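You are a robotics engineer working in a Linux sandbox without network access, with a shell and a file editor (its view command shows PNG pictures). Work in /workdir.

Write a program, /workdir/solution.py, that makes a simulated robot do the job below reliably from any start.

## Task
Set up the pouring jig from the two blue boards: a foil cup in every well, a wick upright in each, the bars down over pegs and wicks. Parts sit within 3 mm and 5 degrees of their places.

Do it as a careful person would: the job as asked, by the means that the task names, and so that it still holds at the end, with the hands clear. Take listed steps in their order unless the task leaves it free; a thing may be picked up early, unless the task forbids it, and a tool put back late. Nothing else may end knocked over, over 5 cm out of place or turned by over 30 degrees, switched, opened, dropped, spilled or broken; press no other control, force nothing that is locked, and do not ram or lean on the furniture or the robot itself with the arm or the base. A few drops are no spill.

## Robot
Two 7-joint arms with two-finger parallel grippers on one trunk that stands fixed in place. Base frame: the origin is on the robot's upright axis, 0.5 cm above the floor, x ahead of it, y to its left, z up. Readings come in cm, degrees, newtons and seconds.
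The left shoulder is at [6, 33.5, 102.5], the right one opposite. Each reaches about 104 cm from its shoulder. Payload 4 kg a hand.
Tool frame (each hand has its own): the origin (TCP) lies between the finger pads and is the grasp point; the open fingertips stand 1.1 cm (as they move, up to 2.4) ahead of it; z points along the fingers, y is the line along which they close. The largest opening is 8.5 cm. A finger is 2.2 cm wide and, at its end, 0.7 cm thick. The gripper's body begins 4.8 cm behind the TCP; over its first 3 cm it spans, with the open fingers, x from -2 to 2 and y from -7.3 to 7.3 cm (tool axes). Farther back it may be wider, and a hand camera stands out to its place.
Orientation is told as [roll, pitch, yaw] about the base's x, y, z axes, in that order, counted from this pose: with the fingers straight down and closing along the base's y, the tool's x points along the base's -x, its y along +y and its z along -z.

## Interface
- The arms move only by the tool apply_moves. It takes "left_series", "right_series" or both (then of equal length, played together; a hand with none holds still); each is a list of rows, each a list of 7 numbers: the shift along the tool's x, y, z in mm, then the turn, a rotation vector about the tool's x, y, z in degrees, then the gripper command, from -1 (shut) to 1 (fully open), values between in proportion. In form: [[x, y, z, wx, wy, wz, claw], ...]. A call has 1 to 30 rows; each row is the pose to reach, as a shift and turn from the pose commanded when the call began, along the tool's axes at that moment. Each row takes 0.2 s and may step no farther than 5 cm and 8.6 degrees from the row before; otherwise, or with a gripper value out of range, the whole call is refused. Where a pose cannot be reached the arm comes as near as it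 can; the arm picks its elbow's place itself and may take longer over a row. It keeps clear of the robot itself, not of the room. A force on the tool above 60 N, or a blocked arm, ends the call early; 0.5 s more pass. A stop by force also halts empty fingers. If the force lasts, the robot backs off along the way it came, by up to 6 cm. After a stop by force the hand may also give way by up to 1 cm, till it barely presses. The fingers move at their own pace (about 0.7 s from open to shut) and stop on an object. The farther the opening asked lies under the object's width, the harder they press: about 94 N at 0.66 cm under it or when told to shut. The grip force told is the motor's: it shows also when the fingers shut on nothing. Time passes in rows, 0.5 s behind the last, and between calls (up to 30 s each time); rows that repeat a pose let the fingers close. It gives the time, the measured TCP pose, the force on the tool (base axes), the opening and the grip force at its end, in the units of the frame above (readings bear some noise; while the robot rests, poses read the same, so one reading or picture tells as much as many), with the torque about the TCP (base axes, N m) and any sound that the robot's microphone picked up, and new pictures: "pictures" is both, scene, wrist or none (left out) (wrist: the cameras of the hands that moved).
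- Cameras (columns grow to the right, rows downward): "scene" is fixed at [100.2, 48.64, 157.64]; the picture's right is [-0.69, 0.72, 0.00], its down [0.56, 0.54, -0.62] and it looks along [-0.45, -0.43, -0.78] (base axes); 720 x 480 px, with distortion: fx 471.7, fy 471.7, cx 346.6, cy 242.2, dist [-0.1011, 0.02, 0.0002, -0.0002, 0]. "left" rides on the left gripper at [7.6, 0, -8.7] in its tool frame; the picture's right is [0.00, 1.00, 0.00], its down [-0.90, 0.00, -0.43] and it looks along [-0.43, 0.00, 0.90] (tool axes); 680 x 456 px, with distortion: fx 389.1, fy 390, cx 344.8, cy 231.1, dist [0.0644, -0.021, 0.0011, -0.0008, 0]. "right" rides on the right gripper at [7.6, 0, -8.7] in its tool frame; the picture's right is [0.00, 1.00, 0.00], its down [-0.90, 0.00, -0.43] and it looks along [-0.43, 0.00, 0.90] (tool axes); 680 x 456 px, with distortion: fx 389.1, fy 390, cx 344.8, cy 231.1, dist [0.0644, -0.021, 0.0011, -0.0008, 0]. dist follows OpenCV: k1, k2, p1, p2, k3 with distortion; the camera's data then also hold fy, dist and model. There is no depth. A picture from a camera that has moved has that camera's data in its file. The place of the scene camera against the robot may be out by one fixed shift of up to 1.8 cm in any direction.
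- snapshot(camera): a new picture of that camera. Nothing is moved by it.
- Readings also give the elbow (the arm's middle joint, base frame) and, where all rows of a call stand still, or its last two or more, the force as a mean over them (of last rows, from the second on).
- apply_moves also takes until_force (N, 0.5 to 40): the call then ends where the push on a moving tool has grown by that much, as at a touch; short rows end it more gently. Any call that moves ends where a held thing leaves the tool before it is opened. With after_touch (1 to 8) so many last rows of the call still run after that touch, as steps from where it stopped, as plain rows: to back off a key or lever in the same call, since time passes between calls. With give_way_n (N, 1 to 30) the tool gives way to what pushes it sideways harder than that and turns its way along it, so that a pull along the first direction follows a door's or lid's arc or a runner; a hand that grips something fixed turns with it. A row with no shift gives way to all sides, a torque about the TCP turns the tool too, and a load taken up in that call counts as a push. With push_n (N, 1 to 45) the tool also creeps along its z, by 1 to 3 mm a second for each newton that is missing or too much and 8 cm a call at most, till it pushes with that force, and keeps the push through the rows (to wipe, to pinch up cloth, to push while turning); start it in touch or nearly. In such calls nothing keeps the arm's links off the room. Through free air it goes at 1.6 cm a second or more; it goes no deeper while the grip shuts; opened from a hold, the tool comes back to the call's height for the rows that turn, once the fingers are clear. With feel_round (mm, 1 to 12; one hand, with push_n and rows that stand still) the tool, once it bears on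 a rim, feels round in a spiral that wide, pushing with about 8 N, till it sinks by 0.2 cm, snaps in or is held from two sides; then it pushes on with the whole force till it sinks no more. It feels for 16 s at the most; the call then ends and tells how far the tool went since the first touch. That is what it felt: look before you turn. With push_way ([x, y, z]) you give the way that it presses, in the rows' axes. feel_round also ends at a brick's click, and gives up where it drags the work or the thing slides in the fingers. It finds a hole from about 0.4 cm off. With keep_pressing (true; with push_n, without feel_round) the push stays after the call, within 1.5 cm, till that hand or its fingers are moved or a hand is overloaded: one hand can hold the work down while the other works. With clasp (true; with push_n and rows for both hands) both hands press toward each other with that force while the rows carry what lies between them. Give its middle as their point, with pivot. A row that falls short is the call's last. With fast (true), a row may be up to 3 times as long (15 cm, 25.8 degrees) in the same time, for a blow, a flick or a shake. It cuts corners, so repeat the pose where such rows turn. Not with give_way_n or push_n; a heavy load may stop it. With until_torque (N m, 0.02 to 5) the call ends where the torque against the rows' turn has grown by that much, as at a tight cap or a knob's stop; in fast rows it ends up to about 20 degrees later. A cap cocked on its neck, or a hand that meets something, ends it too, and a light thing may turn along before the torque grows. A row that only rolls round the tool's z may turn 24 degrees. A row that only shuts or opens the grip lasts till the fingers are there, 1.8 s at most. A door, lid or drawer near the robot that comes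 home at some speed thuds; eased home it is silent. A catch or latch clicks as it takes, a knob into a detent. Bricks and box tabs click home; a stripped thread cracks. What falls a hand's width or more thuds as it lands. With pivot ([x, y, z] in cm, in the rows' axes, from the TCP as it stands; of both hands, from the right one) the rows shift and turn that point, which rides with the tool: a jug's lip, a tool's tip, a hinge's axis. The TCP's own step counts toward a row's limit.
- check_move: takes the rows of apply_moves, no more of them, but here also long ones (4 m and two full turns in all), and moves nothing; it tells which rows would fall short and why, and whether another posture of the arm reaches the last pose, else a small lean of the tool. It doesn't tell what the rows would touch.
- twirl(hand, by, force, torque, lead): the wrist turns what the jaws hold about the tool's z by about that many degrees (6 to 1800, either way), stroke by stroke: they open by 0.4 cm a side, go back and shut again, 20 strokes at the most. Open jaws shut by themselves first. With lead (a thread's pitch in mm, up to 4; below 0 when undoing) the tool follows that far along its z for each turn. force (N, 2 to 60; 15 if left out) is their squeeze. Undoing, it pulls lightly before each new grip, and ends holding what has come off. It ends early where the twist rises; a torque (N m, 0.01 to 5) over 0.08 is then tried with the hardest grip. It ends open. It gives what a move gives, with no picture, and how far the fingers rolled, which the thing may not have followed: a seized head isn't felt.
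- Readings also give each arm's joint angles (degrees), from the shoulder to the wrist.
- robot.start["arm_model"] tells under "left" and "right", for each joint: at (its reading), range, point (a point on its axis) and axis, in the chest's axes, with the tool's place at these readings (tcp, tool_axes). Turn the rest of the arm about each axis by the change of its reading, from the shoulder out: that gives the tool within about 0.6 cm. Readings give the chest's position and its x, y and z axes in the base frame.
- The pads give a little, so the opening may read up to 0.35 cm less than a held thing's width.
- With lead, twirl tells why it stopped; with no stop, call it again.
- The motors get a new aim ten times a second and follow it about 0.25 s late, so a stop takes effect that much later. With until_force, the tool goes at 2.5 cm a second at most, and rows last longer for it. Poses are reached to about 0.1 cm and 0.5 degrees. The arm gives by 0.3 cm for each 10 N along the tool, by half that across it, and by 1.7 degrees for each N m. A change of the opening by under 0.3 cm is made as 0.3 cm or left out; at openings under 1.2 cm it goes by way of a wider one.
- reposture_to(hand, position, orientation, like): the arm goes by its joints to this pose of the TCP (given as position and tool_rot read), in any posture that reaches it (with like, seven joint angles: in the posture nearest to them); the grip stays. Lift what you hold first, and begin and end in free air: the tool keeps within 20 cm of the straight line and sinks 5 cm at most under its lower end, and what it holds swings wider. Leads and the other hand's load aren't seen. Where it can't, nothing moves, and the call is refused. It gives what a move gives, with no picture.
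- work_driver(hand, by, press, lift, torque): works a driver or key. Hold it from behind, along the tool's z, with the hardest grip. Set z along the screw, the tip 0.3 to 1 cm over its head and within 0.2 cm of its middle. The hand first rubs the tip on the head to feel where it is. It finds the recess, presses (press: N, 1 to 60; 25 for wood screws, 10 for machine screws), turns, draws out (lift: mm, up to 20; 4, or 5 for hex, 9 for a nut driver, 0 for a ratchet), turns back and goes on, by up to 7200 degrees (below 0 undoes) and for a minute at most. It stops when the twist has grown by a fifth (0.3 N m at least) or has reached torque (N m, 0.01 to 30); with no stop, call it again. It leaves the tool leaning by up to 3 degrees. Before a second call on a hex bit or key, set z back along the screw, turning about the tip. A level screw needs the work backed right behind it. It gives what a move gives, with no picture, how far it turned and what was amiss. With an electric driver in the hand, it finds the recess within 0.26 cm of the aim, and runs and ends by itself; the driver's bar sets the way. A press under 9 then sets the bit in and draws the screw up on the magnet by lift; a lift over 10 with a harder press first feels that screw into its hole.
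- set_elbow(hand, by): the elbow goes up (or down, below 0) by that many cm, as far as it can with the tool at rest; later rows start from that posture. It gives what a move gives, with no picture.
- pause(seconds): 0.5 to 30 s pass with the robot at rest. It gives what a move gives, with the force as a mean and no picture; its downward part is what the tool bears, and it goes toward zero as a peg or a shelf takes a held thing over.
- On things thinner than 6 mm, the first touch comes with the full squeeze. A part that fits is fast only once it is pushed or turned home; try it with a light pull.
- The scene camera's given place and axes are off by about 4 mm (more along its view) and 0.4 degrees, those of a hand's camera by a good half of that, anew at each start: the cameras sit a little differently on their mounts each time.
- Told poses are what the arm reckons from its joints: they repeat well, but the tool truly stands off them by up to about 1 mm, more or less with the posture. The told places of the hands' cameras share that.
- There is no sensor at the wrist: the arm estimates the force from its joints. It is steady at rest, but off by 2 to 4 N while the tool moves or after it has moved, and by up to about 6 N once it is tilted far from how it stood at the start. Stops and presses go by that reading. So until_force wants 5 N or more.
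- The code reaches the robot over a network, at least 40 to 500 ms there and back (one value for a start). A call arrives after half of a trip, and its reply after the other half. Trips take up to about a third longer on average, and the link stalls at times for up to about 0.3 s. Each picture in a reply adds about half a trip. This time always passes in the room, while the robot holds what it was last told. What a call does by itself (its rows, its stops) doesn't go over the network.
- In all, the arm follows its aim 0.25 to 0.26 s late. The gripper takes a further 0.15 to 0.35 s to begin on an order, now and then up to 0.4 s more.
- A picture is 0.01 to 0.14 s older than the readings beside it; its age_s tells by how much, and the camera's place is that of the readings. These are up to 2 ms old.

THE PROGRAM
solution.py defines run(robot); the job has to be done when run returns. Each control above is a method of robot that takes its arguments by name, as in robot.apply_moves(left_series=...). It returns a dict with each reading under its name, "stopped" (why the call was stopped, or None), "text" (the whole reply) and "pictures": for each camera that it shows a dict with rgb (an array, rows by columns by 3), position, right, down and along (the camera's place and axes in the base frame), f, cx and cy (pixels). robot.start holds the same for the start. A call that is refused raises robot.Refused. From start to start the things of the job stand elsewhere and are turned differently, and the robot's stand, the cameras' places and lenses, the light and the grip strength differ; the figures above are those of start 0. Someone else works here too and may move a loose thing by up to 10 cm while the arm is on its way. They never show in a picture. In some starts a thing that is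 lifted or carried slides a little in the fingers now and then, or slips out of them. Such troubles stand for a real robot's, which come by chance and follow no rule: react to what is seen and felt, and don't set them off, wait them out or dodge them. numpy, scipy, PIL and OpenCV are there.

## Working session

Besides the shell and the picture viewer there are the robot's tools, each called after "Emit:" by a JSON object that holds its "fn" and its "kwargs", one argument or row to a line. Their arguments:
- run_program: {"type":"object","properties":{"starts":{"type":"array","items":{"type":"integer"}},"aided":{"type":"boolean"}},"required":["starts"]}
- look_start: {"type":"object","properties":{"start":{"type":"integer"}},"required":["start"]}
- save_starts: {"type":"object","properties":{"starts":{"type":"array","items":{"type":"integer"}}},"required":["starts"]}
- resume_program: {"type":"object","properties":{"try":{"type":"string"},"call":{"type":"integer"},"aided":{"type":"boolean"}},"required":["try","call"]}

Start 0 reads:
clock: 0.0
left_position: [42.29, 18.22, 108.21]
left_tool_rot: [0.0, -0.1, 0.1]
left_wrist_force: [0.0, 0.0, 0.0]
left_wrist_torque: [0.0, 0.0, 0.0]
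left_gripper_width: 8.52
left_grip_force: 0.0
left_joint angles: [-3.3, 13.5, -32.6, 86.6, 7.4, 81.9, 150.3]
left_elbow: [15.49, 34.2, 143.48]
right_position: [43.49, -14.96, 108.66]
right_tool_rot: [0.0, 0.0, 0.0]
right_wrist_force: [0.0, 0.0, 0.0]
right_wrist_torque: [0.0, 0.0, 0.0]
right_gripper_width: 8.52
right_grip_force: 0.2
right_joint angles: [-3.0, 18.5, -40.4, 81.4, 11.9, 84.4, 142.9]
right_elbow: [18.89, -34.4, 142.5]
chest position: [0.02, 0.01, 102.46]
chest axes: [[1.0, 0.0002, 0.0], [-0.0002, 1.0, 0.0], [0.0, 0.0, 1.0]]
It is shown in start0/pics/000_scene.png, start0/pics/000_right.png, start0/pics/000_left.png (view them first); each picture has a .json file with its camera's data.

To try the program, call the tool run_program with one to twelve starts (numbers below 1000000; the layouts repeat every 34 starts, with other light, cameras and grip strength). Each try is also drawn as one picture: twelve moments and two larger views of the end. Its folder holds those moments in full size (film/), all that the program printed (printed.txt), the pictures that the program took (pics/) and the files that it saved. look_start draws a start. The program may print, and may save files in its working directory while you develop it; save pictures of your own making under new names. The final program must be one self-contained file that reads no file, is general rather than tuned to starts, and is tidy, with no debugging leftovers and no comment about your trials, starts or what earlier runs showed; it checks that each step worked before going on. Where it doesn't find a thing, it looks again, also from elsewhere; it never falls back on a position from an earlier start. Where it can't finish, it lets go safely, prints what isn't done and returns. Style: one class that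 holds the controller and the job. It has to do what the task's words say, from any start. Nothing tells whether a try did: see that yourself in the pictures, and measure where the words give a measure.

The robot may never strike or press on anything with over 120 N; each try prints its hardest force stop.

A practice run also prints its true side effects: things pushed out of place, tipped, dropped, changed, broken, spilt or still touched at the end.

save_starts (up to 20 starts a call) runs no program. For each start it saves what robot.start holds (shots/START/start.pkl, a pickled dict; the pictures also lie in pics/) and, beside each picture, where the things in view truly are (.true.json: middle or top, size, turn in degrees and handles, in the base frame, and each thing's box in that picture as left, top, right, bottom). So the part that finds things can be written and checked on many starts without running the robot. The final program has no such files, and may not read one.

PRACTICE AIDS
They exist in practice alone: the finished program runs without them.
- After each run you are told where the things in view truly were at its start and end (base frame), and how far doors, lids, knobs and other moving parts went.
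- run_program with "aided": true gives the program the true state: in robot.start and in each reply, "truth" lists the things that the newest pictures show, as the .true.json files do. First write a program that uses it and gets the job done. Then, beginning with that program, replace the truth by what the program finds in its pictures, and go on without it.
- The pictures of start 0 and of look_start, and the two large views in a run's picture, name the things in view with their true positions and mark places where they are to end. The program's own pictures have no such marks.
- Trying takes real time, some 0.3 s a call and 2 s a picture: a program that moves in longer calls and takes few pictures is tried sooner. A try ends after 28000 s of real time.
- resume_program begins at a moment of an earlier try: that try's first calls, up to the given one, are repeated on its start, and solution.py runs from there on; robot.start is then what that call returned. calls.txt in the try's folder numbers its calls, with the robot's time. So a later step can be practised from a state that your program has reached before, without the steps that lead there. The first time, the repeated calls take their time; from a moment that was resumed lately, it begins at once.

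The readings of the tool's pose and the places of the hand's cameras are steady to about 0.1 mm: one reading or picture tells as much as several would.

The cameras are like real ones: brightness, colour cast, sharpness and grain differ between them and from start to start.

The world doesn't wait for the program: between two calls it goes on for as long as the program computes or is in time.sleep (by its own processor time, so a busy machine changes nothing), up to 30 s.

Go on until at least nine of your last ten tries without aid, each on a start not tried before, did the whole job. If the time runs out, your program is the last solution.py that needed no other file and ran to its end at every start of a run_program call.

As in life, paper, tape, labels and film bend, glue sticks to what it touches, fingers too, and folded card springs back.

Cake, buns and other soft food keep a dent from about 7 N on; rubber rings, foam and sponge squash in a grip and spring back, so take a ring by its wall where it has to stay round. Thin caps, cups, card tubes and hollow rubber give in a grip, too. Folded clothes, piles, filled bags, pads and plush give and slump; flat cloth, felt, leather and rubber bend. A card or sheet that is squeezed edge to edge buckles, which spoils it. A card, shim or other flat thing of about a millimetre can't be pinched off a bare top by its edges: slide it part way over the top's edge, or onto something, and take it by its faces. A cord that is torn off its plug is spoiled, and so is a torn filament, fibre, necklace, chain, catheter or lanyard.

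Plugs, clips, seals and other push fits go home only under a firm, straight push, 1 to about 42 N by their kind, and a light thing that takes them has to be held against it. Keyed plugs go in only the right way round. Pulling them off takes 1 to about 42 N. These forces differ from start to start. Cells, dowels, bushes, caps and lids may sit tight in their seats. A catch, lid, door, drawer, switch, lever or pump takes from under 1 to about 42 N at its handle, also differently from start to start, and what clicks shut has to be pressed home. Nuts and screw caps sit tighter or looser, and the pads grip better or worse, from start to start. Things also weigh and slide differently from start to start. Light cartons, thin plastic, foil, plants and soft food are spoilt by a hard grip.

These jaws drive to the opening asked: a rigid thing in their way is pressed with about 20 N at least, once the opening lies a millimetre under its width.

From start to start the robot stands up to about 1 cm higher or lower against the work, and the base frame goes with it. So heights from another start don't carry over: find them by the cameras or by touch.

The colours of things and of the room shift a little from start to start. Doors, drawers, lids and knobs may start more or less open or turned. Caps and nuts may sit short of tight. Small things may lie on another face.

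```bash
cd /workdir; ls -laR . | head -50; cat start0/pics/*.json; nproc; free -g
```

```text
.:
total 16
drwxr-xr-x  4 agent agent 4096 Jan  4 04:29 .
drwxr-xr-x 22 root  root  4096 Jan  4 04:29 ..
drwxr-xr-x  2 agent agent 4096 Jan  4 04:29 pics
drwxr-xr-x  3 agent agent 4096 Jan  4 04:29 start0

./pics:
total 8
drwxr-xr-x 2 agent agent 4096 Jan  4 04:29 .
drwxr-xr-x 4 agent agent 4096 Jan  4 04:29 ..

./start0:
total 12
drwxr-xr-x 3 agent agent 4096 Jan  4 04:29 .
drwxr-xr-x 4 agent agent 4096 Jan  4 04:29 ..
drwxr-xr-x 2 agent agent 4096 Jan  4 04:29 pics

./start0/pics:
total 1336
drwxr-xr-x 2 agent agent   4096 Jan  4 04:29 .
drwxr-xr-x 3 agent agent   4096 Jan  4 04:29 ..
-rw-r--r-- 1 agent agent    271 Jan  1  1970 000_left.json
-rw-r--r-- 1 agent agent 366209 Jan  1  1970 000_left.png
-rw-r--r-- 1 agent agent    273 Jan  1  1970 000_right.json
-rw-r--r-- 1 agent agent 399680 Jan  1  1970 000_right.png
-rw-r--r-- 1 agent agent    268 Jan  1  1970 000_scene.json
-rw-r--r-- 1 agent agent 575978 Jan  1  1970 000_scene.png
{"position": [34.64, 18.28, 116.89], "right": [0.0001, 1.0, -0.0009], "down": [0.9021, 0.0003, 0.4314], "along": [0.4314, -0.0009, -0.9021], "f": 389.1, "cx": 344.8, "cy": 231.1, "fy": 390.0, "dist": [0.0644, -0.021, 0.0011, -0.0008, 0], "model": "radial", "age_s": 0.02}{"position": [36.04, -14.95, 117.44], "right": [0.0006, 1.0, -0.0013], "down": [0.9027, 0.0001, 0.4302], "along": [0.4302, -0.0015, -0.9027], "f": 389.1, "cx": 344.8, "cy": 231.1, "fy": 390.0, "dist": [0.0644, -0.021, 0.0011, -0.0008, 0], "model": "radial", "age_s": 0.045}{"position": [100.2, 48.64, 157.64], "right": [-0.694, 0.72, 0.0], "down": [0.5643, 0.5439, -0.621], "along": [-0.4471, -0.431, -0.7838], "f": 471.7, "cx": 346.6, "cy": 242.2, "fy": 471.7, "dist": [-0.1011, 0.02,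 0.0002, -0.0002, 0], "model": "radial", "age_s": 0.053}2
               total        used        free      shared  buff/cache   available
Mem:               3           0           3           0           0           3
Swap:              0           0           0
```

View /workdir/start0/pics/000_scene.png

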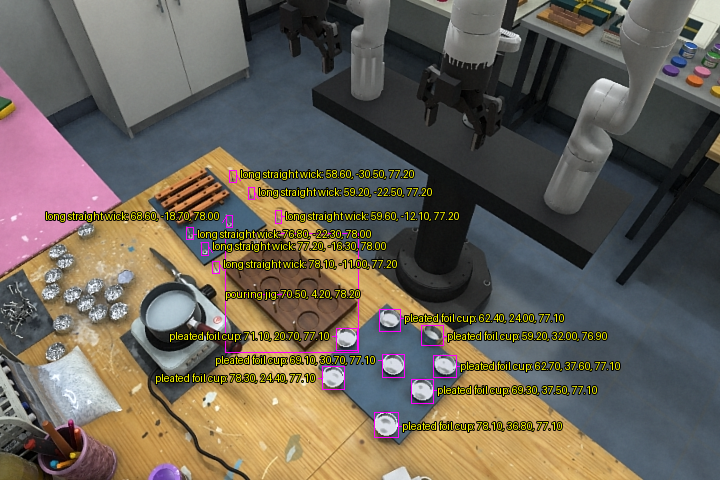

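View /workdir/start0/pics/000_right.png

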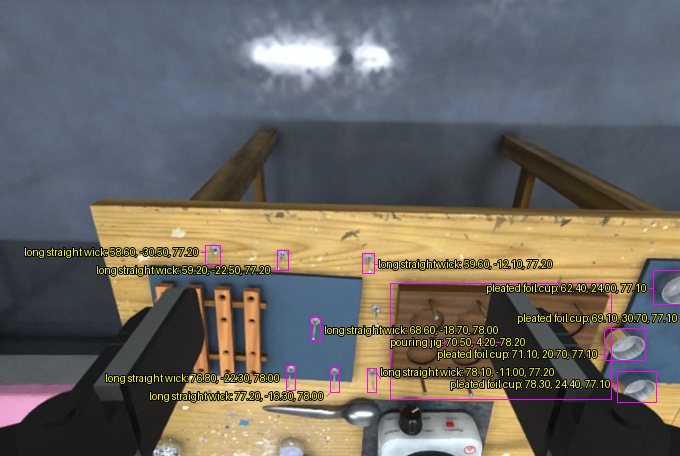

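View /workdir/start0/pics/000_left.png

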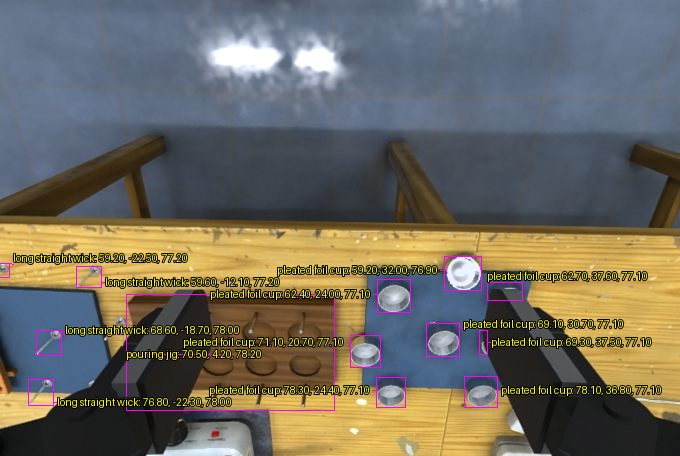

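Emit:
{"fn": "save_starts", "kwargs": {
  "starts": [0,1,2,3,4,5,6,7,8,9,10,11,12,13,14,15,16,17,18,19]
}}

```text
shots/0: start.pkl, pics/000_scene.true.json, pics/000_right.true.json, pics/000_left.true.json
shots/1: start.pkl, pics/000_scene.true.json, pics/000_right.true.json, pics/000_left.true.json
shots/2: start.pkl, pics/000_scene.true.json, pics/000_right.true.json, pics/000_left.true.json
shots/3: start.pkl, pics/000_scene.true.json, pics/000_right.true.json, pics/000_left.true.json
shots/4: start.pkl, pics/000_scene.true.json, pics/000_right.true.json, pics/000_left.true.json
shots/5: start.pkl, pics/000_scene.true.json, pics/000_right.true.json, pics/000_left.true.json
shots/6: start.pkl, pics/000_scene.true.json, pics/000_right.true.json, pics/000_left.true.json
shots/7: start.pkl, pics/000_scene.true.json, pics/000_right.true.json, pics/000_left.true.json
shots/8: start.pkl, pics/000_scene.true.json, pics/000_right.true.json, pics/000_left.true.json
shots/9: start.pkl, pics/000_scene.true.json, pics/000_right.true.json, pics/000_left.true.json
shots/10: start.pkl, pics/000_scene.true.json, pics/000_right.true.json, pics/000_left.true.json
shots/11: start.pkl, pics/000_scene.true.json, pics/000_right.true.json, pics/000_left.true.json
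shots/12: start.pkl, pics/000_scene.true.json, pics/000_right.true.json, pics/000_left.true.json
shots/13: start.pkl, pics/000_scene.true.json, pics/000_right.true.json, pics/000_left.true.json
shots/14: start.pkl, pics/000_scene.true.json, pics/000_right.true.json, pics/000_left.true.json
shots/15: start.pkl, pics/000_scene.true.json, pics/000_right.true.json, pics/000_left.true.json
shots/16: start.pkl, pics/000_scene.true.json, pics/000_right.true.json, pics/000_left.true.json
shots/17: start.pkl, pics/000_scene.true.json, pics/000_right.true.json, pics/000_left.true.json
shots/18: start.pkl, pics/000_scene.true.json, pics/000_right.true.json, pics/000_left.true.json
shots/19: start.pkl, pics/000_scene.true.json, pics/000_right.true.json, pics/000_left.true.json
```

Emit:
{"fn": "look_start", "kwargs": {
  "start": 1
}}

```text
clock: 0.0
left_position: [54.4, 49.65, 101.16]
left_tool_rot: [0.1, -0.1, 0.1]
left_wrist_force: [0.0, 0.0, 0.0]
left_wrist_torque: [0.0, 0.0, 0.0]
left_gripper_width: 8.51
left_grip_force: 0.1
left_joint angles: [2.6, 31.9, 37.9, 74.9, -19.2, 79.5, -145.6]
left_elbow: [28.49, 32.7, 138.0]
right_position: [37.34, -4.53, 103.73]
right_tool_rot: [0.0, 0.0, 0.0]
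right_wrist_force: [0.0, 0.0, 0.0]
right_wrist_torque: [0.0, 0.0, 0.0]
right_gripper_width: 8.51
right_grip_force: 0.0
right_joint angles: [35.9, 16.9, -8.4, 88.3, 2.5, 75.0, 135.5]
right_elbow: [16.19, -26.31, 142.79]
chest position: [0.0, -0.0, 102.48]
chest axes: [[1.0, 0.0003, 0.0], [-0.0003, 1.0, 0.0], [0.0, 0.0, 1.0]]
pictures: runs/002_start1/pics/000_scene.png, runs/002_start1/pics/000_right.png, runs/002_start1/pics/000_left.png
```

```bash
cd /workdir; ls -R shots/0 runs; cat shots/0/pics/000_scene.true.json; echo; python3 -c "
import pickle
d=pickle.load(open('shots/0/start.pkl','rb'))
for k,v in d.items():
    if k=='pictures':
        for c,p in v.items(): print(c,{a:(b if a!='rgb' else b.shape) for a,b in p.items()})
    else: print(k,repr(v))
"; python3 -V; pip list 2>/dev/null
```

```text
runs:
002_start1

runs/002_start1:
pics

runs/002_start1/pics:
000_left.json
000_left.png
000_right.json
000_right.png
000_scene.json
000_scene.png

shots/0:
pics
start.pkl

shots/0/pics:
000_left.json
000_left.png
000_left.true.json
000_right.json
000_right.png
000_right.true.json
000_scene.json
000_scene.png
000_scene.true.json
{"time_s": 0.0, "things": [{"name": "pouring jig", "centre": [70.5, 4.2, 78.2], "size": [25.0, 14.2, 5.5], "yaw": -91.0, "tilt": 0, "foot_top_z": [75.5, 81.0], "box": [225, 233, 358, 352]}, {"name": "pleated foil cup", "centre": [62.7, 37.6, 77.1], "size": [3.9, 3.9, 1.6], "yaw": -91.0, "tilt": 0, "foot_top_z": [76.3, 77.9], "box": [433, 355, 456, 377]}, {"name": "pleated foil cup", "centre": [59.2, 32.0, 76.9], "size": [3.9, 3.9, 1.6], "yaw": -25.0, "tilt": 25, "foot_top_z": [75.1, 78.7], "box": [421, 325, 443, 345]}, {"name": "pleated foil cup", "centre": [62.4, 24.0, 77.1], "size": [3.9, 3.9, 1.6], "yaw": -45.0, "tilt": 0, "foot_top_z": [76.3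, 77.9], "box": [379, 309, 400, 331]}, {"name": "pleated foil cup", "centre": [69.3, 37.5, 77.1], "size": [3.9, 3.9, 1.6], "yaw": -22.0, "tilt": 0, "foot_top_z": [76.3, 77.9], "box": [411, 379, 433, 403]}, {"name": "pleated foil cup", "centre": [69.1, 30.7, 77.1], "size": [3.9, 3.9, 1.6], "yaw": 1.0, "tilt": 0, "foot_top_z": [76.3, 77.9], "box": [382, 354, 404, 377]}, {"name": "pleated foil cup", "centre": [71.1, 20.7, 77.1], "size": [3.9, 3.9, 1.6], "yaw": -86.0, "tilt": 0, "foot_top_z": [76.3, 77.9], "box": [336, 328, 357, 350]}, {"name": "pleated foil cup", "centre": [78.1, 36.8, 77.1], "size": [3.9, 3.9, 1.6], "yaw": -74.0, "tilt": 0, "foot_top_z": [76.3, 77.9], "box": [374, 412, 398, 437]}, {"name": "pleated foil cup", "centre": [78.3, 24.4, 77.1], "size": [3.9, 3.9, 1.6], "yaw": -55.0, "tilt": 0, "foot_top_z": [76.3, 77.9], "box": [322, 366, 344, 389]}, {"name": "long straight wick", "centre": [59.6, -12.1, 77.2], "size": [1.3, 1.2, 3.5], "yaw": 73.0, "tilt": 0, "foot_top_z": [75.5, 79.0], "box": [275, 210, 281, 223]}, {"name": "long straight wick", "centre": [78.1, -11.0, 77.2], "size": [1.3, 1.2, 3.5], "yaw": 36.0, "tilt": 0, "foot_top_z": [75.5, 79.0], "box": [212, 261, 219, 273]}, {"name": "long straight wick", "centre": [68.6, -18.7, 78.0], "size": [1.3, 1.2, 3.5], "yaw": -17.0, "tilt": 0, "foot_top_z": [76.3, 79.8], "box": [226, 215, 232, 227]}, {"name": "long straight wick", "centre": [77.2, -16.3, 78.0], "size": [1.3, 1.2, 3.5], "yaw": -43.0, "tilt": 0, "foot_top_z": [76.3, 79.8], "box": [201, 242, 208, 255]}, {"name": "long straight wick", "centre": [76.8, -22.3, 78.0], "size": [1.3, 1.2, 3.5], "yaw": -129.0, "tilt": 0, "foot_top_z": [76.3, 79.8], "box": [186, 227, 193, 239]}, {"name": "long straight wick", "centre": [58.6, -30.5, 77.2], "size": [1.3, 1.2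, 3.5], "yaw": 9.0, "tilt": 0, "foot_top_z": [75.5, 79.0], "box": [229, 170, 236, 182]}, {"name": "long straight wick", "centre": [59.2, -22.5, 77.2], "size": [1.3, 1.2, 3.5], "yaw": 153.0, "tilt": 0, "foot_top_z": [75.5, 79.0], "box": [248, 187, 254, 199]}]}
stopped None
text 'clock: 0.0\nleft_position: [42.29, 18.22, 108.21]\nleft_tool_rot: [0.0, -0.1, 0.1]\nleft_wrist_force: [0.0, 0.0, 0.0]\nleft_wrist_torque: [0.0, 0.0, 0.0]\nleft_gripper_width: 8.52\nleft_grip_force: 0.0\nleft_joint angles: [-3.3, 13.5, -32.6, 86.6, 7.4, 81.9, 150.3]\nleft_elbow: [15.49, 34.2, 143.48]\nright_position: [43.49, -14.96, 108.66]\nright_tool_rot: [0.0, 0.0, 0.0]\nright_wrist_force: [0.0, 0.0, 0.0]\nright_wrist_torque: [0.0, 0.0, 0.0]\nright_gripper_width: 8.52\nright_grip_force: 0.2\nright_joint angles: [-3.0, 18.5, -40.4, 81.4, 11.9, 84.4, 142.9]\nright_elbow: [18.89, -34.4, 142.5]\nchest position: [0.02, 0.01, 102.46]\nchest axes: [[1.0, 0.0002, 0.0], [-0.0002, 1.0, 0.0], [0.0, 0.0, 1.0]]'
clock 0.0
left_position [42.29, 18.22, 108.21]
left_tool_rot [0.0, -0.1, 0.1]
left_wrist_force [0.0, 0.0, 0.0]
left_wrist_torque [0.0, 0.0, 0.0]
left_gripper_width 8.52
left_grip_force 0.0
left_joint angles [-3.3, 13.5, -32.6, 86.6, 7.4, 81.9, 150.3]
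left_elbow [15.49, 34.2, 143.48]
right_position [43.49, -14.96, 108.66]
right_tool_rot [0.0, 0.0, 0.0]
right_wrist_force [0.0, 0.0, 0.0]
right_wrist_torque [0.0, 0.0, 0.0]
right_gripper_width 8.52
right_grip_force 0.2
right_joint angles [-3.0, 18.5, -40.4, 81.4, 11.9, 84.4, 142.9]
right_elbow [18.89, -34.4, 142.5]
chest position [0.02, 0.01, 102.46]
chest axes [[1.0, 0.0002, 0.0], [-0.0002, 1.0, 0.0], [0.0, 0.0, 1.0]]
scene {'position': array([100.2 ,  48.64, 157.64]), 'right': array([-0.694,  0.72 ,  0.   ]), 'down': array([ 0.5643,  0.5439, -0.621 ]), 'along': array([-0.4471, -0.431 , -0.7838]), 'f': 471.7, 'cx': 346.6, 'cy': 242.2, 'fy': 471.7, 'dist': array([-0.1011,  0.02  ,  0.0002, -0.0002,  0.    ]), 'model': 'radial', 'age_s': 0.053, 'rgb': (480, 720, 3)}
right {'position': array([ 36.04, -14.95, 117.44]), 'right': array([ 6.0e-04,  1.0e+00, -1.3e-03]), 'down': array([9.027e-01, 1.000e-04, 4.302e-01]), 'along': array([ 0.4302, -0.0015, -0.9027]), 'f': 389.1, 'cx': 344.8, 'cy': 231.1, 'fy': 390.0, 'dist': array([ 0.0644, -0.021 ,  0.0011, -0.0008,  0.    ]), 'model': 'radial', 'age_s': 0.045, 'rgb': (456, 680, 3)}
left {'position': array([ 34.64,  18.28, 116.89]), 'right': array([ 1.e-04,  1.e+00, -9.e-04]), 'down': array([9.021e-01, 3.000e-04, 4.314e-01]), 'along': array([ 4.314e-01, -9.000e-04, -9.021e-01]), 'f': 389.1, 'cx': 344.8, 'cy': 231.1, 'fy': 390.0, 'dist': array([ 0.0644, -0.021 ,  0.0011, -0.0008,  0.    ]), 'model': 'radial', 'age_s': 0.02, 'rgb': (456, 680, 3)}
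arm_model {'left': {'at': [-3.28, 13.54, -32.59, 86.62, 7.39, 81.88, 150.32], 'range': [[-175.0, 175.0], [-126.0, 126.0], [-175.0, 175.0], [2.0, 145.0], [-175.0, 175.0], [-117.0, 117.0], [-175.0, 175.0]], 'point': [[6.0, 33.0, -12.84], [5.97, 33.54, 0.0], [10.85, 34.45, 20.45], [15.46, 34.18, 40.99], [33.1, 23.43, 38.16], [42.21, 18.23, 36.68], [42.24, 18.22, 19.93]], 'axis': [[0.0, 0.0, -1.0], [-0.0572, 0.9984, 0.0], [0.2337, 0.0134, 0.9722], [0.4747, 0.8711, -0.1261], [0.8609, -0.4893, -0.1396], [0.4943, 0.8693, 0.0013], [0.002, 0.0004, -1.0]], 'slides': [False, False, False, False, False, False, False], 'tcp': [42.27, 18.22, 5.73], 'tool_axes': [[-1.0, -0.0009, -0.002], [-0.0009, 1.0, 0.0004], [0.002, 0.0004, -1.0]]}, 'right': {'at': [-3.0, 18.5, -40.42, 81.41, 11.94, 84.4, 142.91], 'range': [[-175.0, 175.0], [-126.0, 126.0], [-175.0, 175.0], [2.0, 145.0], [-175.0, 175.0], [-117.0, 117.0], [-175.0, 175.0]], 'point': [[6.0, -33.0, -12.84], [5.97, -33.54, 0.0], [12.6, -34.52, 19.95], [18.9, -34.37, 40.03], [35.08, -21.35, 38.14], [43.48, -14.97, 37.11], [43.48, -14.96, 20.36]], 'axis': [[0.0, 0.0, 1.0], [0.0523, 0.9986, 0.0], [-0.3168, 0.0166, -0.9483], [-0.5742, 0.7925, 0.2057], [-0.7938, -0.6004, 0.0972], [-0.6032, 0.7976, -0.0003], [-0.0004, 0.0, 1.0]], 'slides': [False, False, False, False, False, False, False], 'tcp': [43.48, -14.96, 6.16], 'tool_axes': [[-1.0, -0.0002, -0.0004], [-0.0002, 1.0, 0.0], [0.0004, 0.0, -1.0]]}}
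Python 3.13.15
```

View /workdir/runs/002_start1/pics/000_scene.png

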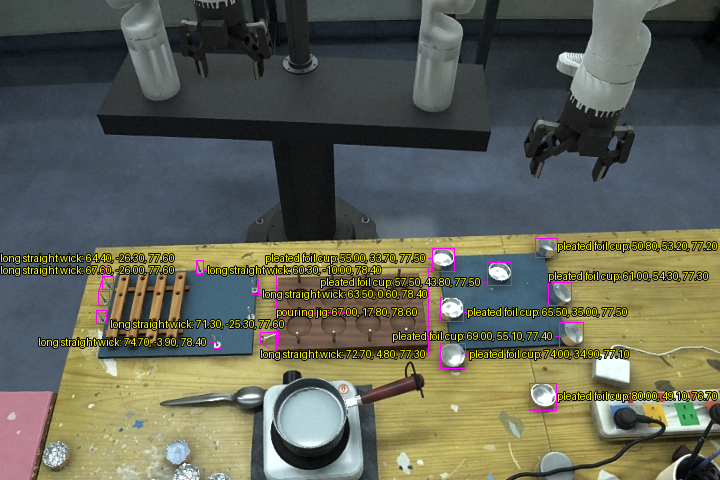

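Emit:
{"fn": "save_starts", "kwargs": {
  "starts": [20,21,22,23,24,25,26,27,28,29,30,31,32,33]
}}

```text
shots/20: start.pkl, pics/000_scene.true.json, pics/000_right.true.json, pics/000_left.true.json
shots/21: start.pkl, pics/000_scene.true.json, pics/000_right.true.json, pics/000_left.true.json
shots/22: start.pkl, pics/000_scene.true.json, pics/000_right.true.json, pics/000_left.true.json
shots/23: start.pkl, pics/000_scene.true.json, pics/000_right.true.json, pics/000_left.true.json
shots/24: start.pkl, pics/000_scene.true.json, pics/000_right.true.json, pics/000_left.true.json
shots/25: start.pkl, pics/000_scene.true.json, pics/000_right.true.json, pics/000_left.true.json
shots/26: start.pkl, pics/000_scene.true.json, pics/000_right.true.json, pics/000_left.true.json
shots/27: start.pkl, pics/000_scene.true.json, pics/000_right.true.json, pics/000_left.true.json
shots/28: start.pkl, pics/000_scene.true.json, pics/000_right.true.json, pics/000_left.true.json
shots/29: start.pkl, pics/000_scene.true.json, pics/000_right.true.json, pics/000_left.true.json
shots/30: start.pkl, pics/000_scene.true.json, pics/000_right.true.json, pics/000_left.true.json
shots/31: start.pkl, pics/000_scene.true.json, pics/000_right.true.json, pics/000_left.true.json
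shots/32: start.pkl, pics/000_scene.true.json, pics/000_right.true.json, pics/000_left.true.json
shots/33: start.pkl, pics/000_scene.true.json, pics/000_right.true.json, pics/000_left.true.json
```

```bash
cd /workdir; cat > truth.py <<'E'
import json,glob,pickle,sys
def truth(s):
    out=[]
    for c in ('scene','left','right'):
        for t in json.load(open(f'/workdir/shots/{s}/pics/000_{c}.true.json'))['things']:
            if not any(o['name']==t['name'] and o['centre']==t['centre'] for o in out): out.append(t)
    return out
if __name__=='__main__':
  for s in range(34):
    T=truth(s)
    d=pickle.load(open(f'shots/{s}/start.pkl','rb'))
    from collections import Counter
    j=[t for t in T if 'jig' in t['name']][0]
    print(s,dict(Counter(t['name'] for t in T)),j['centre'],j['size'],j['yaw'],j['foot_top_z'],'cam',d['pictures']['scene']['position'],'L',d['left_position'],'R',d['right_position'])
    print('    tilts',[(t['name'][-4:],t['tilt']) for t in T if t['tilt']>0], set((t['name'][-4:],tuple(t['size'])) for t in T))
E
python3 truth.py
```

```text
0 {'pouring jig': 1, 'pleated foil cup': 8, 'long straight wick': 7} [70.5, 4.2, 78.2] [25.0, 14.2, 5.5] -91.0 [75.5, 81.0] cam [100.2   48.64 157.64] L [42.29, 18.22, 108.21] R [43.49, -14.96, 108.66]
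    tilts [(' cup', 25)] {(' jig', (25.0, 14.2, 5.5)), ('wick', (1.3, 1.2, 3.5)), (' cup', (3.9, 3.9, 1.6))}
1 {'pouring jig': 1, 'pleated foil cup': 8, 'long straight wick': 7} [67.0, 17.8, 78.6] [25.0, 14.2, 5.5] -84.0 [75.9, 81.4] cam [116.58  21.1  162.97] L [54.4, 49.65, 101.16] R [37.34, -4.53, 103.73]
    tilts [(' cup', 20), (' cup', 16), (' cup', 24), (' cup', 27), ('wick', 58)] {(' jig', (25.0, 14.2, 5.5)), ('wick', (1.3, 1.2, 3.5)), (' cup', (3.9, 3.9, 1.6))}
2 {'pouring jig': 1, 'pleated foil cup': 8, 'long straight wick': 7} [58.4, 3.5, 78.5] [25.0, 14.2, 5.5] -87.0 [75.7, 81.2] cam [110.11 -26.34 156.89] L [50.52, 19.89, 102.14] R [48.47, -24.55, 107.09]
    tilts [(' cup', 15), (' cup', 20), (' cup', 25), (' cup', 16), (' cup', 19)] {(' jig', (25.0, 14.2, 5.5)), ('wick', (1.3, 1.2, 3.5)), (' cup', (3.9, 3.9, 1.6))}
3 {'pouring jig': 1, 'pleated foil cup': 8, 'long straight wick': 7} [63.4, 16.6, 78.9] [25.0, 14.2, 5.5] -86.0 [76.2, 81.7] cam [ 17.01  79.27 145.91] L [55.14, 41.78, 101.4] R [45.36, -7.69, 108.72]
    tilts [] {(' jig', (25.0, 14.2, 5.5)), ('wick', (1.3, 1.2, 3.5)), (' cup', (3.9, 3.9, 1.6))}
4 {'pouring jig': 1, 'pleated foil cup': 8, 'long straight wick': 7} [66.3, 0.2, 78.6] [25.0, 14.2, 5.5] -91.0 [75.9, 81.4] cam [116.29  -8.01 159.64] L [49.02, 23.48, 104.26] R [47.79, -25.86, 106.01]
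    tilts [('wick', 98)] {(' jig', (25.0, 14.2, 5.5)), ('wick', (1.3, 1.2, 3.5)), (' cup', (3.9, 3.9, 1.6))}
5 {'pouring jig': 1, 'pleated foil cup': 8, 'long straight wick': 7} [57.1, 13.8, 77.9] [25.0, 14.2, 5.5] -95.0 [75.2, 80.7] cam [ 96.52 -43.08 152.47] L [52.49, 25.41, 101.6] R [44.65, -11.09, 103.43]
    tilts [(' cup', 16)] {(' jig', (25.0, 14.2, 5.5)), ('wick', (1.3, 1.2, 3.5)), (' cup', (3.9, 3.9, 1.6))}
6 {'pouring jig': 1, 'pleated foil cup': 8, 'long straight wick': 7} [65.1, -1.3, 78.3] [25.0, 14.2, 5.5] -96.0 [75.5, 81.0] cam [ 94.58 -45.42 159.95] L [42.15, 18.54, 106.73] R [47.24, -26.92, 108.15]
    tilts [(' cup', 14), (' cup', 25), (' cup', 16), ('wick', 98)] {(' jig', (25.0, 14.2, 5.5)), ('wick', (1.3, 1.2, 3.5)), (' cup', (3.9, 3.9, 1.6))}
7 {'pouring jig': 1, 'pleated foil cup': 8, 'long straight wick': 5, 'wooden wick bar': 2} [74.7, 11.2, 79.6] [25.0, 14.2, 5.5] -86.0 [76.8, 82.3] cam [ 53.92  69.93 168.21] L [41.64, 19.54, 109.54] R [32.61, -55.5, 106.31]
    tilts [(' cup', 22), (' cup', 19), ('wick', 98)] {(' jig', (25.0, 14.2, 5.5)), (' bar', (14.0, 1.8, 0.9)), ('wick', (1.3, 1.2, 3.5)), (' cup', (3.9, 3.9, 1.6))}
8 {'pouring jig': 1, 'pleated foil cup': 8, 'long straight wick': 7} [63.1, 6.5, 78.9] [25.0, 14.2, 5.5] -90.0 [76.1, 81.6] cam [106.39  50.37 149.39] L [46.75, 27.67, 106.56] R [49.74, -21.83, 103.68]
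    tilts [(' cup', 22), (' cup', 27), (' cup', 17)] {(' jig', (25.0, 14.2, 5.5)), ('wick', (1.3, 1.2, 3.5)), (' cup', (3.9, 3.9, 1.6))}
9 {'pouring jig': 1, 'pleated foil cup': 8, 'long straight wick': 7} [58.3, 1.5, 79.2] [25.0, 14.2, 5.5] -85.0 [76.5, 82.0] cam [ 89.35  45.11 158.56] L [50.39, 20.46, 104.99] R [41.8, -19.12, 111.59]
    tilts [(' cup', 18)] {(' jig', (25.0, 14.2, 5.5)), ('wick', (1.3, 1.2, 3.5)), (' cup', (3.9, 3.9, 1.6))}
10 {'pouring jig': 1, 'pleated foil cup': 8, 'long straight wick': 7} [72.9, 15.9, 79.4] [25.0, 14.2, 5.5] -89.0 [76.7, 82.2] cam [110.69  42.81 163.98] L [46.66, 34.37, 103.61] R [52.94, -12.2, 101.55]
    tilts [(' cup', 17)] {(' jig', (25.0, 14.2, 5.5)), ('wick', (1.3, 1.2, 3.5)), (' cup', (3.9, 3.9, 1.6))}
11 {'pouring jig': 1, 'pleated foil cup': 8, 'long straight wick': 7} [55.8, 7.0, 79.2] [25.0, 14.2, 5.5] 59.0 [76.4, 81.9] cam [ 95.79 -81.12 172.09] L [48.66, 24.27, 106.05] R [42.4, -17.73, 109.81]
    tilts [(' cup', 15), (' cup', 14)] {(' jig', (25.0, 14.2, 5.5)), ('wick', (1.3, 1.2, 3.5)), (' cup', (3.9, 3.9, 1.6))}
12 {'pouring jig': 1, 'pleated foil cup': 8, 'long straight wick': 7} [64.3, 3.5, 79.4] [25.0, 14.2, 5.5] -97.0 [76.7, 82.2] cam [109.42 -12.85 163.5 ] L [40.43, 21.92, 110.3] R [41.99, -18.64, 109.02]
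    tilts [(' cup', 17), (' cup', 20)] {(' jig', (25.0, 14.2, 5.5)), ('wick', (1.3, 1.2, 3.5)), (' cup', (3.9, 3.9, 1.6))}
13 {'pouring jig': 1, 'pleated foil cup': 8, 'long straight wick': 7} [70.6, 18.4, 78.1] [25.0, 14.2, 5.5] -86.0 [75.4, 80.9] cam [105.38 -61.01 165.29] L [42.75, 33.64, 108.72] R [46.0, -58.63, 106.42]
    tilts [(' cup', 28), (' cup', 20)] {(' jig', (25.0, 14.2, 5.5)), ('wick', (1.3, 1.2, 3.5)), (' cup', (3.9, 3.9, 1.6))}
14 {'pouring jig': 1, 'pleated foil cup': 8, 'long straight wick': 7} [61.9, 1.0, 79.3] [25.0, 14.2, 5.5] -93.0 [76.5, 82.0] cam [ 80.21 -58.54 161.92] L [44.38, 12.36, 103.72] R [48.1, -25.41, 101.83]
    tilts [(' cup', 14), (' cup', 25), (' cup', 24), (' cup', 20), (' cup', 24), ('wick', 98), ('wick', 98), ('wick', 98)] {(' jig', (25.0, 14.2, 5.5)), ('wick', (1.3, 1.2, 3.5)), (' cup', (3.9, 3.9, 1.6))}
15 {'pouring jig': 1, 'pleated foil cup': 8, 'long straight wick': 7} [57.0, 11.2, 79.0] [25.0, 14.2, 5.5] 94.0 [76.2, 81.7] cam [ 83.18 -38.25 165.41] L [47.4, 26.62, 101.94] R [43.34, -15.22, 107.52]
    tilts [(' cup', 17), (' cup', 25), (' cup', 21), ('wick', 98)] {(' jig', (25.0, 14.2, 5.5)), ('wick', (1.3, 1.2, 3.5)), (' cup', (3.9, 3.9, 1.6))}
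16 {'pouring jig': 1, 'pleated foil cup': 8, 'long straight wick': 7} [59.5, 12.1, 77.9] [25.0, 14.2, 5.5] -87.0 [75.1, 80.6] cam [ 94.29 -40.93 150.23] L [52.03, 35.07, 101.55] R [43.8, -14.06, 109.73]
    tilts [(' cup', 18), (' cup', 20), (' cup', 24), (' cup', 24), (' cup', 15), ('wick', 98)] {(' jig', (25.0, 14.2, 5.5)), ('wick', (1.3, 1.2, 3.5)), (' cup', (3.9, 3.9, 1.6))}
17 {'pouring jig': 1, 'pleated foil cup': 8, 'long straight wick': 7} [72.1, 7.6, 78.2] [25.0, 14.2, 5.5] -87.0 [75.5, 81.0] cam [ 93.92 -55.53 152.87] L [50.12, 21.0, 103.57] R [43.42, -15.14, 107.34]
    tilts [('wick', 98)] {(' jig', (25.0, 14.2, 5.5)), ('wick', (1.3, 1.2, 3.5)), (' cup', (3.9, 3.9, 1.6))}
18 {'pouring jig': 1, 'pleated foil cup': 8, 'long straight wick': 7} [59.8, -1.3, 78.5] [25.0, 14.2, 5.5] -93.0 [75.8, 81.3] cam [ 69.72 -58.77 163.53] L [43.68, 14.31, 107.93] R [41.84, -19.05, 108.14]
    tilts [(' cup', 15), (' cup', 19)] {(' jig', (25.0, 14.2, 5.5)), ('wick', (1.3, 1.2, 3.5)), (' cup', (3.9, 3.9, 1.6))}
19 {'pouring jig': 1, 'pleated foil cup': 8, 'long straight wick': 7} [68.3, -14.5, 78.8] [25.0, 14.2, 5.5] 164.0 [76.0, 81.5] cam [128.12   2.96 149.32] L [54.28, 3.67, 107.05] R [56.53, -35.67, 100.47]
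    tilts [(' cup', 14), (' cup', 18), ('wick', 98)] {(' jig', (25.0, 14.2, 5.5)), ('wick', (1.3, 1.2, 3.5)), (' cup', (3.9, 3.9, 1.6))}
20 {'pouring jig': 1, 'pleated foil cup': 8, 'long straight wick': 7} [65.9, 9.6, 79.6] [25.0, 14.2, 5.5] -93.0 [76.8, 82.3] cam [102.38  61.46 151.81] L [49.64, 22.21, 106.07] R [42.52, -17.49, 107.45]
    tilts [(' cup', 20)] {(' jig', (25.0, 14.2, 5.5)), ('wick', (1.3, 1.2, 3.5)), (' cup', (3.9, 3.9, 1.6))}
21 {'pouring jig': 1, 'pleated foil cup': 8, 'long straight wick': 7} [64.1, 5.9, 78.2] [25.0, 14.2, 5.5] 89.0 [75.5, 81.0] cam [ 92.62  67.01 151.51] L [43.21, 15.76, 107.12] R [42.0, -18.62, 109.49]
    tilts [(' cup', 22), (' cup', 18), ('wick', 98)] {(' jig', (25.0, 14.2, 5.5)), ('wick', (1.3, 1.2, 3.5)), (' cup', (3.9, 3.9, 1.6))}
22 {'pouring jig': 1, 'pleated foil cup': 8, 'long straight wick': 7} [61.2, 11.5, 79.2] [25.0, 14.2, 5.5] -92.0 [76.4, 81.9] cam [ 88.16 -28.74 166.24] L [48.21, 25.16, 104.7] R [50.66, -19.75, 101.51]
    tilts [(' cup', 20)] {(' jig', (25.0, 14.2, 5.5)), ('wick', (1.3, 1.2, 3.5)), (' cup', (3.9, 3.9, 1.6))}
23 {'pouring jig': 1, 'pleated foil cup': 8, 'long straight wick': 7} [66.3, -5.7, 79.4] [25.0, 14.2, 5.5] -93.0 [76.6, 82.1] cam [ 81.69  54.41 154.76] L [51.21, 18.24, 103.14] R [44.93, -30.62, 108.53]
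    tilts [(' cup', 20)] {(' jig', (25.0, 14.2, 5.5)), ('wick', (1.3, 1.2, 3.5)), (' cup', (3.9, 3.9, 1.6))}
24 {'pouring jig': 1, 'pleated foil cup': 8, 'long straight wick': 7} [71.0, 12.5, 77.8] [25.0, 14.2, 5.5] -91.0 [75.1, 80.6] cam [123.82 -30.81 143.53] L [45.06, 30.47, 104.52] R [44.72, -10.76, 106.81]
    tilts [('wick', 98)] {(' jig', (25.0, 14.2, 5.5)), ('wick', (1.3, 1.2, 3.5)), (' cup', (3.9, 3.9, 1.6))}
25 {'pouring jig': 1, 'pleated foil cup': 8, 'long straight wick': 7} [54.2, 12.0, 77.9] [25.0, 14.2, 5.5] -75.0 [75.2, 80.7] cam [ 78.12 -51.62 155.04] L [48.69, 24.06, 105.48] R [44.91, -9.98, 107.23]
    tilts [(' cup', 23), (' cup', 21), (' cup', 16)] {(' jig', (25.0, 14.2, 5.5)), ('wick', (1.3, 1.2, 3.5)), (' cup', (3.9, 3.9, 1.6))}
26 {'pouring jig': 1, 'pleated foil cup': 8, 'long straight wick': 5, 'wooden wick bar': 2} [69.4, 7.7, 78.4] [25.0, 14.2, 5.5] -87.0 [75.7, 81.2] cam [109.29  59.26 151.41] L [48.69, 24.25, 102.02] R [30.96, -57.3, 106.37]
    tilts [(' cup', 25), (' cup', 13), (' cup', 21), (' cup', 22), ('wick', 98), ('wick', 98)] {(' jig', (25.0, 14.2, 5.5)), (' bar', (14.0, 1.8, 0.9)), ('wick', (1.3, 1.2, 3.5)), (' cup', (3.9, 3.9, 1.6))}
27 {'pouring jig': 1, 'pleated foil cup': 8, 'long straight wick': 7} [66.0, 5.6, 78.3] [25.0, 14.2, 5.5] -89.0 [75.5, 81.0] cam [114.71  46.9  147.76] L [41.68, 19.41, 108.84] R [48.4, -24.76, 103.88]
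    tilts [(' cup', 18), (' cup', 15), (' cup', 20)] {(' jig', (25.0, 14.2, 5.5)), ('wick', (1.3, 1.2, 3.5)), (' cup', (3.9, 3.9, 1.6))}
28 {'pouring jig': 1, 'pleated foil cup': 8, 'long straight wick': 7} [58.5, 11.7, 79.0] [25.0, 14.2, 5.5] -86.0 [76.2, 81.7] cam [ 98.24 -11.37 167.24] L [48.91, 23.75, 101.34] R [50.33, -20.46, 100.76]
    tilts [(' cup', 20), (' cup', 23), (' cup', 19), ('wick', 98)] {(' jig', (25.0, 14.2, 5.5)), ('wick', (1.3, 1.2, 3.5)), (' cup', (3.9, 3.9, 1.6))}
29 {'pouring jig': 1, 'pleated foil cup': 8, 'long straight wick': 7} [59.4, -0.3, 79.0] [25.0, 14.2, 5.5] -6.0 [76.2, 81.7] cam [ 91.31 -51.33 159.26] L [51.48, 17.33, 102.75] R [42.68, -17.1, 106.67]
    tilts [(' cup', 16)] {(' jig', (25.0, 14.2, 5.5)), ('wick', (1.3, 1.2, 3.5)), (' cup', (3.9, 3.9, 1.6))}
30 {'pouring jig': 1, 'pleated foil cup': 8, 'long straight wick': 7} [65.5, -9.1, 79.2] [25.0, 14.2, 5.5] -95.0 [76.5, 82.0] cam [100.82  49.74 146.06] L [45.15, 8.71, 103.39] R [43.71, -32.26, 109.95]
    tilts [(' cup', 16), (' cup', 14), ('wick', 98)] {(' jig', (25.0, 14.2, 5.5)), ('wick', (1.3, 1.2, 3.5)), (' cup', (3.9, 3.9, 1.6))}
31 {'pouring jig': 1, 'pleated foil cup': 8, 'long straight wick': 7} [69.1, 5.5, 79.5] [25.0, 14.2, 5.5] -85.0 [76.8, 82.3] cam [107.7   12.36 169.71] L [49.84, 21.83, 103.17] R [49.81, -21.81, 106.15]
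    tilts [(' cup', 21)] {(' jig', (25.0, 14.2, 5.5)), ('wick', (1.3, 1.2, 3.5)), (' cup', (3.9, 3.9, 1.6))}
32 {'pouring jig': 1, 'pleated foil cup': 8, 'long straight wick': 7} [68.2, 12.1, 79.2] [25.0, 14.2, 5.5] -87.0 [76.5, 82.0] cam [107.6  -49.18 144.18] L [42.04, 18.56, 109.46] R [44.25, -12.58, 106.34]
    tilts [(' cup', 23), (' cup', 16), (' cup', 21), (' cup', 17), ('wick', 98)] {(' jig', (25.0, 14.2, 5.5)), ('wick', (1.3, 1.2, 3.5)), (' cup', (3.9, 3.9, 1.6))}
33 {'pouring jig': 1, 'pleated foil cup': 8, 'long straight wick': 7} [68.8, -2.8, 78.4] [25.0, 14.2, 5.5] -91.0 [75.6, 81.1] cam [115.14 -48.44 192.85] L [52.11, 15.34, 101.23] R [46.07, -28.88, 108.91]
    tilts [(' cup', 20), ('wick', 98), ('wick', 98)] {(' jig', (25.0, 14.2, 5.5)), ('wick', (1.3, 1.2, 3.5)), (' cup', (3.9, 3.9, 1.6))}
```

```bash
cd /workdir; cat > geo.py <<'E'
import numpy as np, cv2, pickle
def load(s): return pickle.load(open(f'/workdir/shots/{s}/start.pkl','rb'))
def proj(p,P):
    P=np.asarray(P,float); d=P-np.asarray(p['position'])
    z=d@np.asarray(p['along']); x=d@np.asarray(p['right'])/z; y=d@np.asarray(p['down'])/z
    k1,k2,p1,p2,k3=p['dist']; r=x*x+y*y; g=1+k1*r+k2*r*r+k3*r**3
    xd=x*g+2*p1*x*y+p2*(r+2*x*x); yd=y*g+p1*(r+2*y*y)+2*p2*x*y
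    return np.stack([p['f']*xd+p['cx'],p['fy']*yd+p['cy']],-1)
def ortho(p,z,x0,x1,y0,y1,res):
    # rows: x increasing downward, cols: y increasing to the right
    xs=np.arange(x0,x1,res); ys=np.arange(y0,y1,res)
    X,Y=np.meshgrid(xs,ys,indexing='ij')
    uv=proj(p,np.stack([X,Y,np.full_like(X,z)],-1)).astype(np.float32)
    return cv2.remap(p['rgb'],uv[...,0],uv[...,1],cv2.INTER_CUBIC)
E
mkdir -p v; python3 -c "
from geo import *; from truth import truth
for g in range(3):
  ims=[]
  for s in range(g*12,min(34,g*12+12)):
    d=load(s); j=truth(s)[0]; c=j['centre']
    im=ortho(d['pictures']['scene'],j['foot_top_z'][0]+1,c[0]-22,c[0]+22,c[1]-48,c[1]+48,0.15).copy()
    cv2.putText(im,str(s),(5,20),0,0.7,(255,0,0),2); ims.append(im[:293,:640])
  while len(ims)<12: ims.append(ims[0]*0)
  M=np.vstack([np.hstack(ims[i:i+3]) for i in range(0,12,3)])
  cv2.imwrite(f'v/m{g}.png',M[...,::-1])
"
```

```text
(no output)
```

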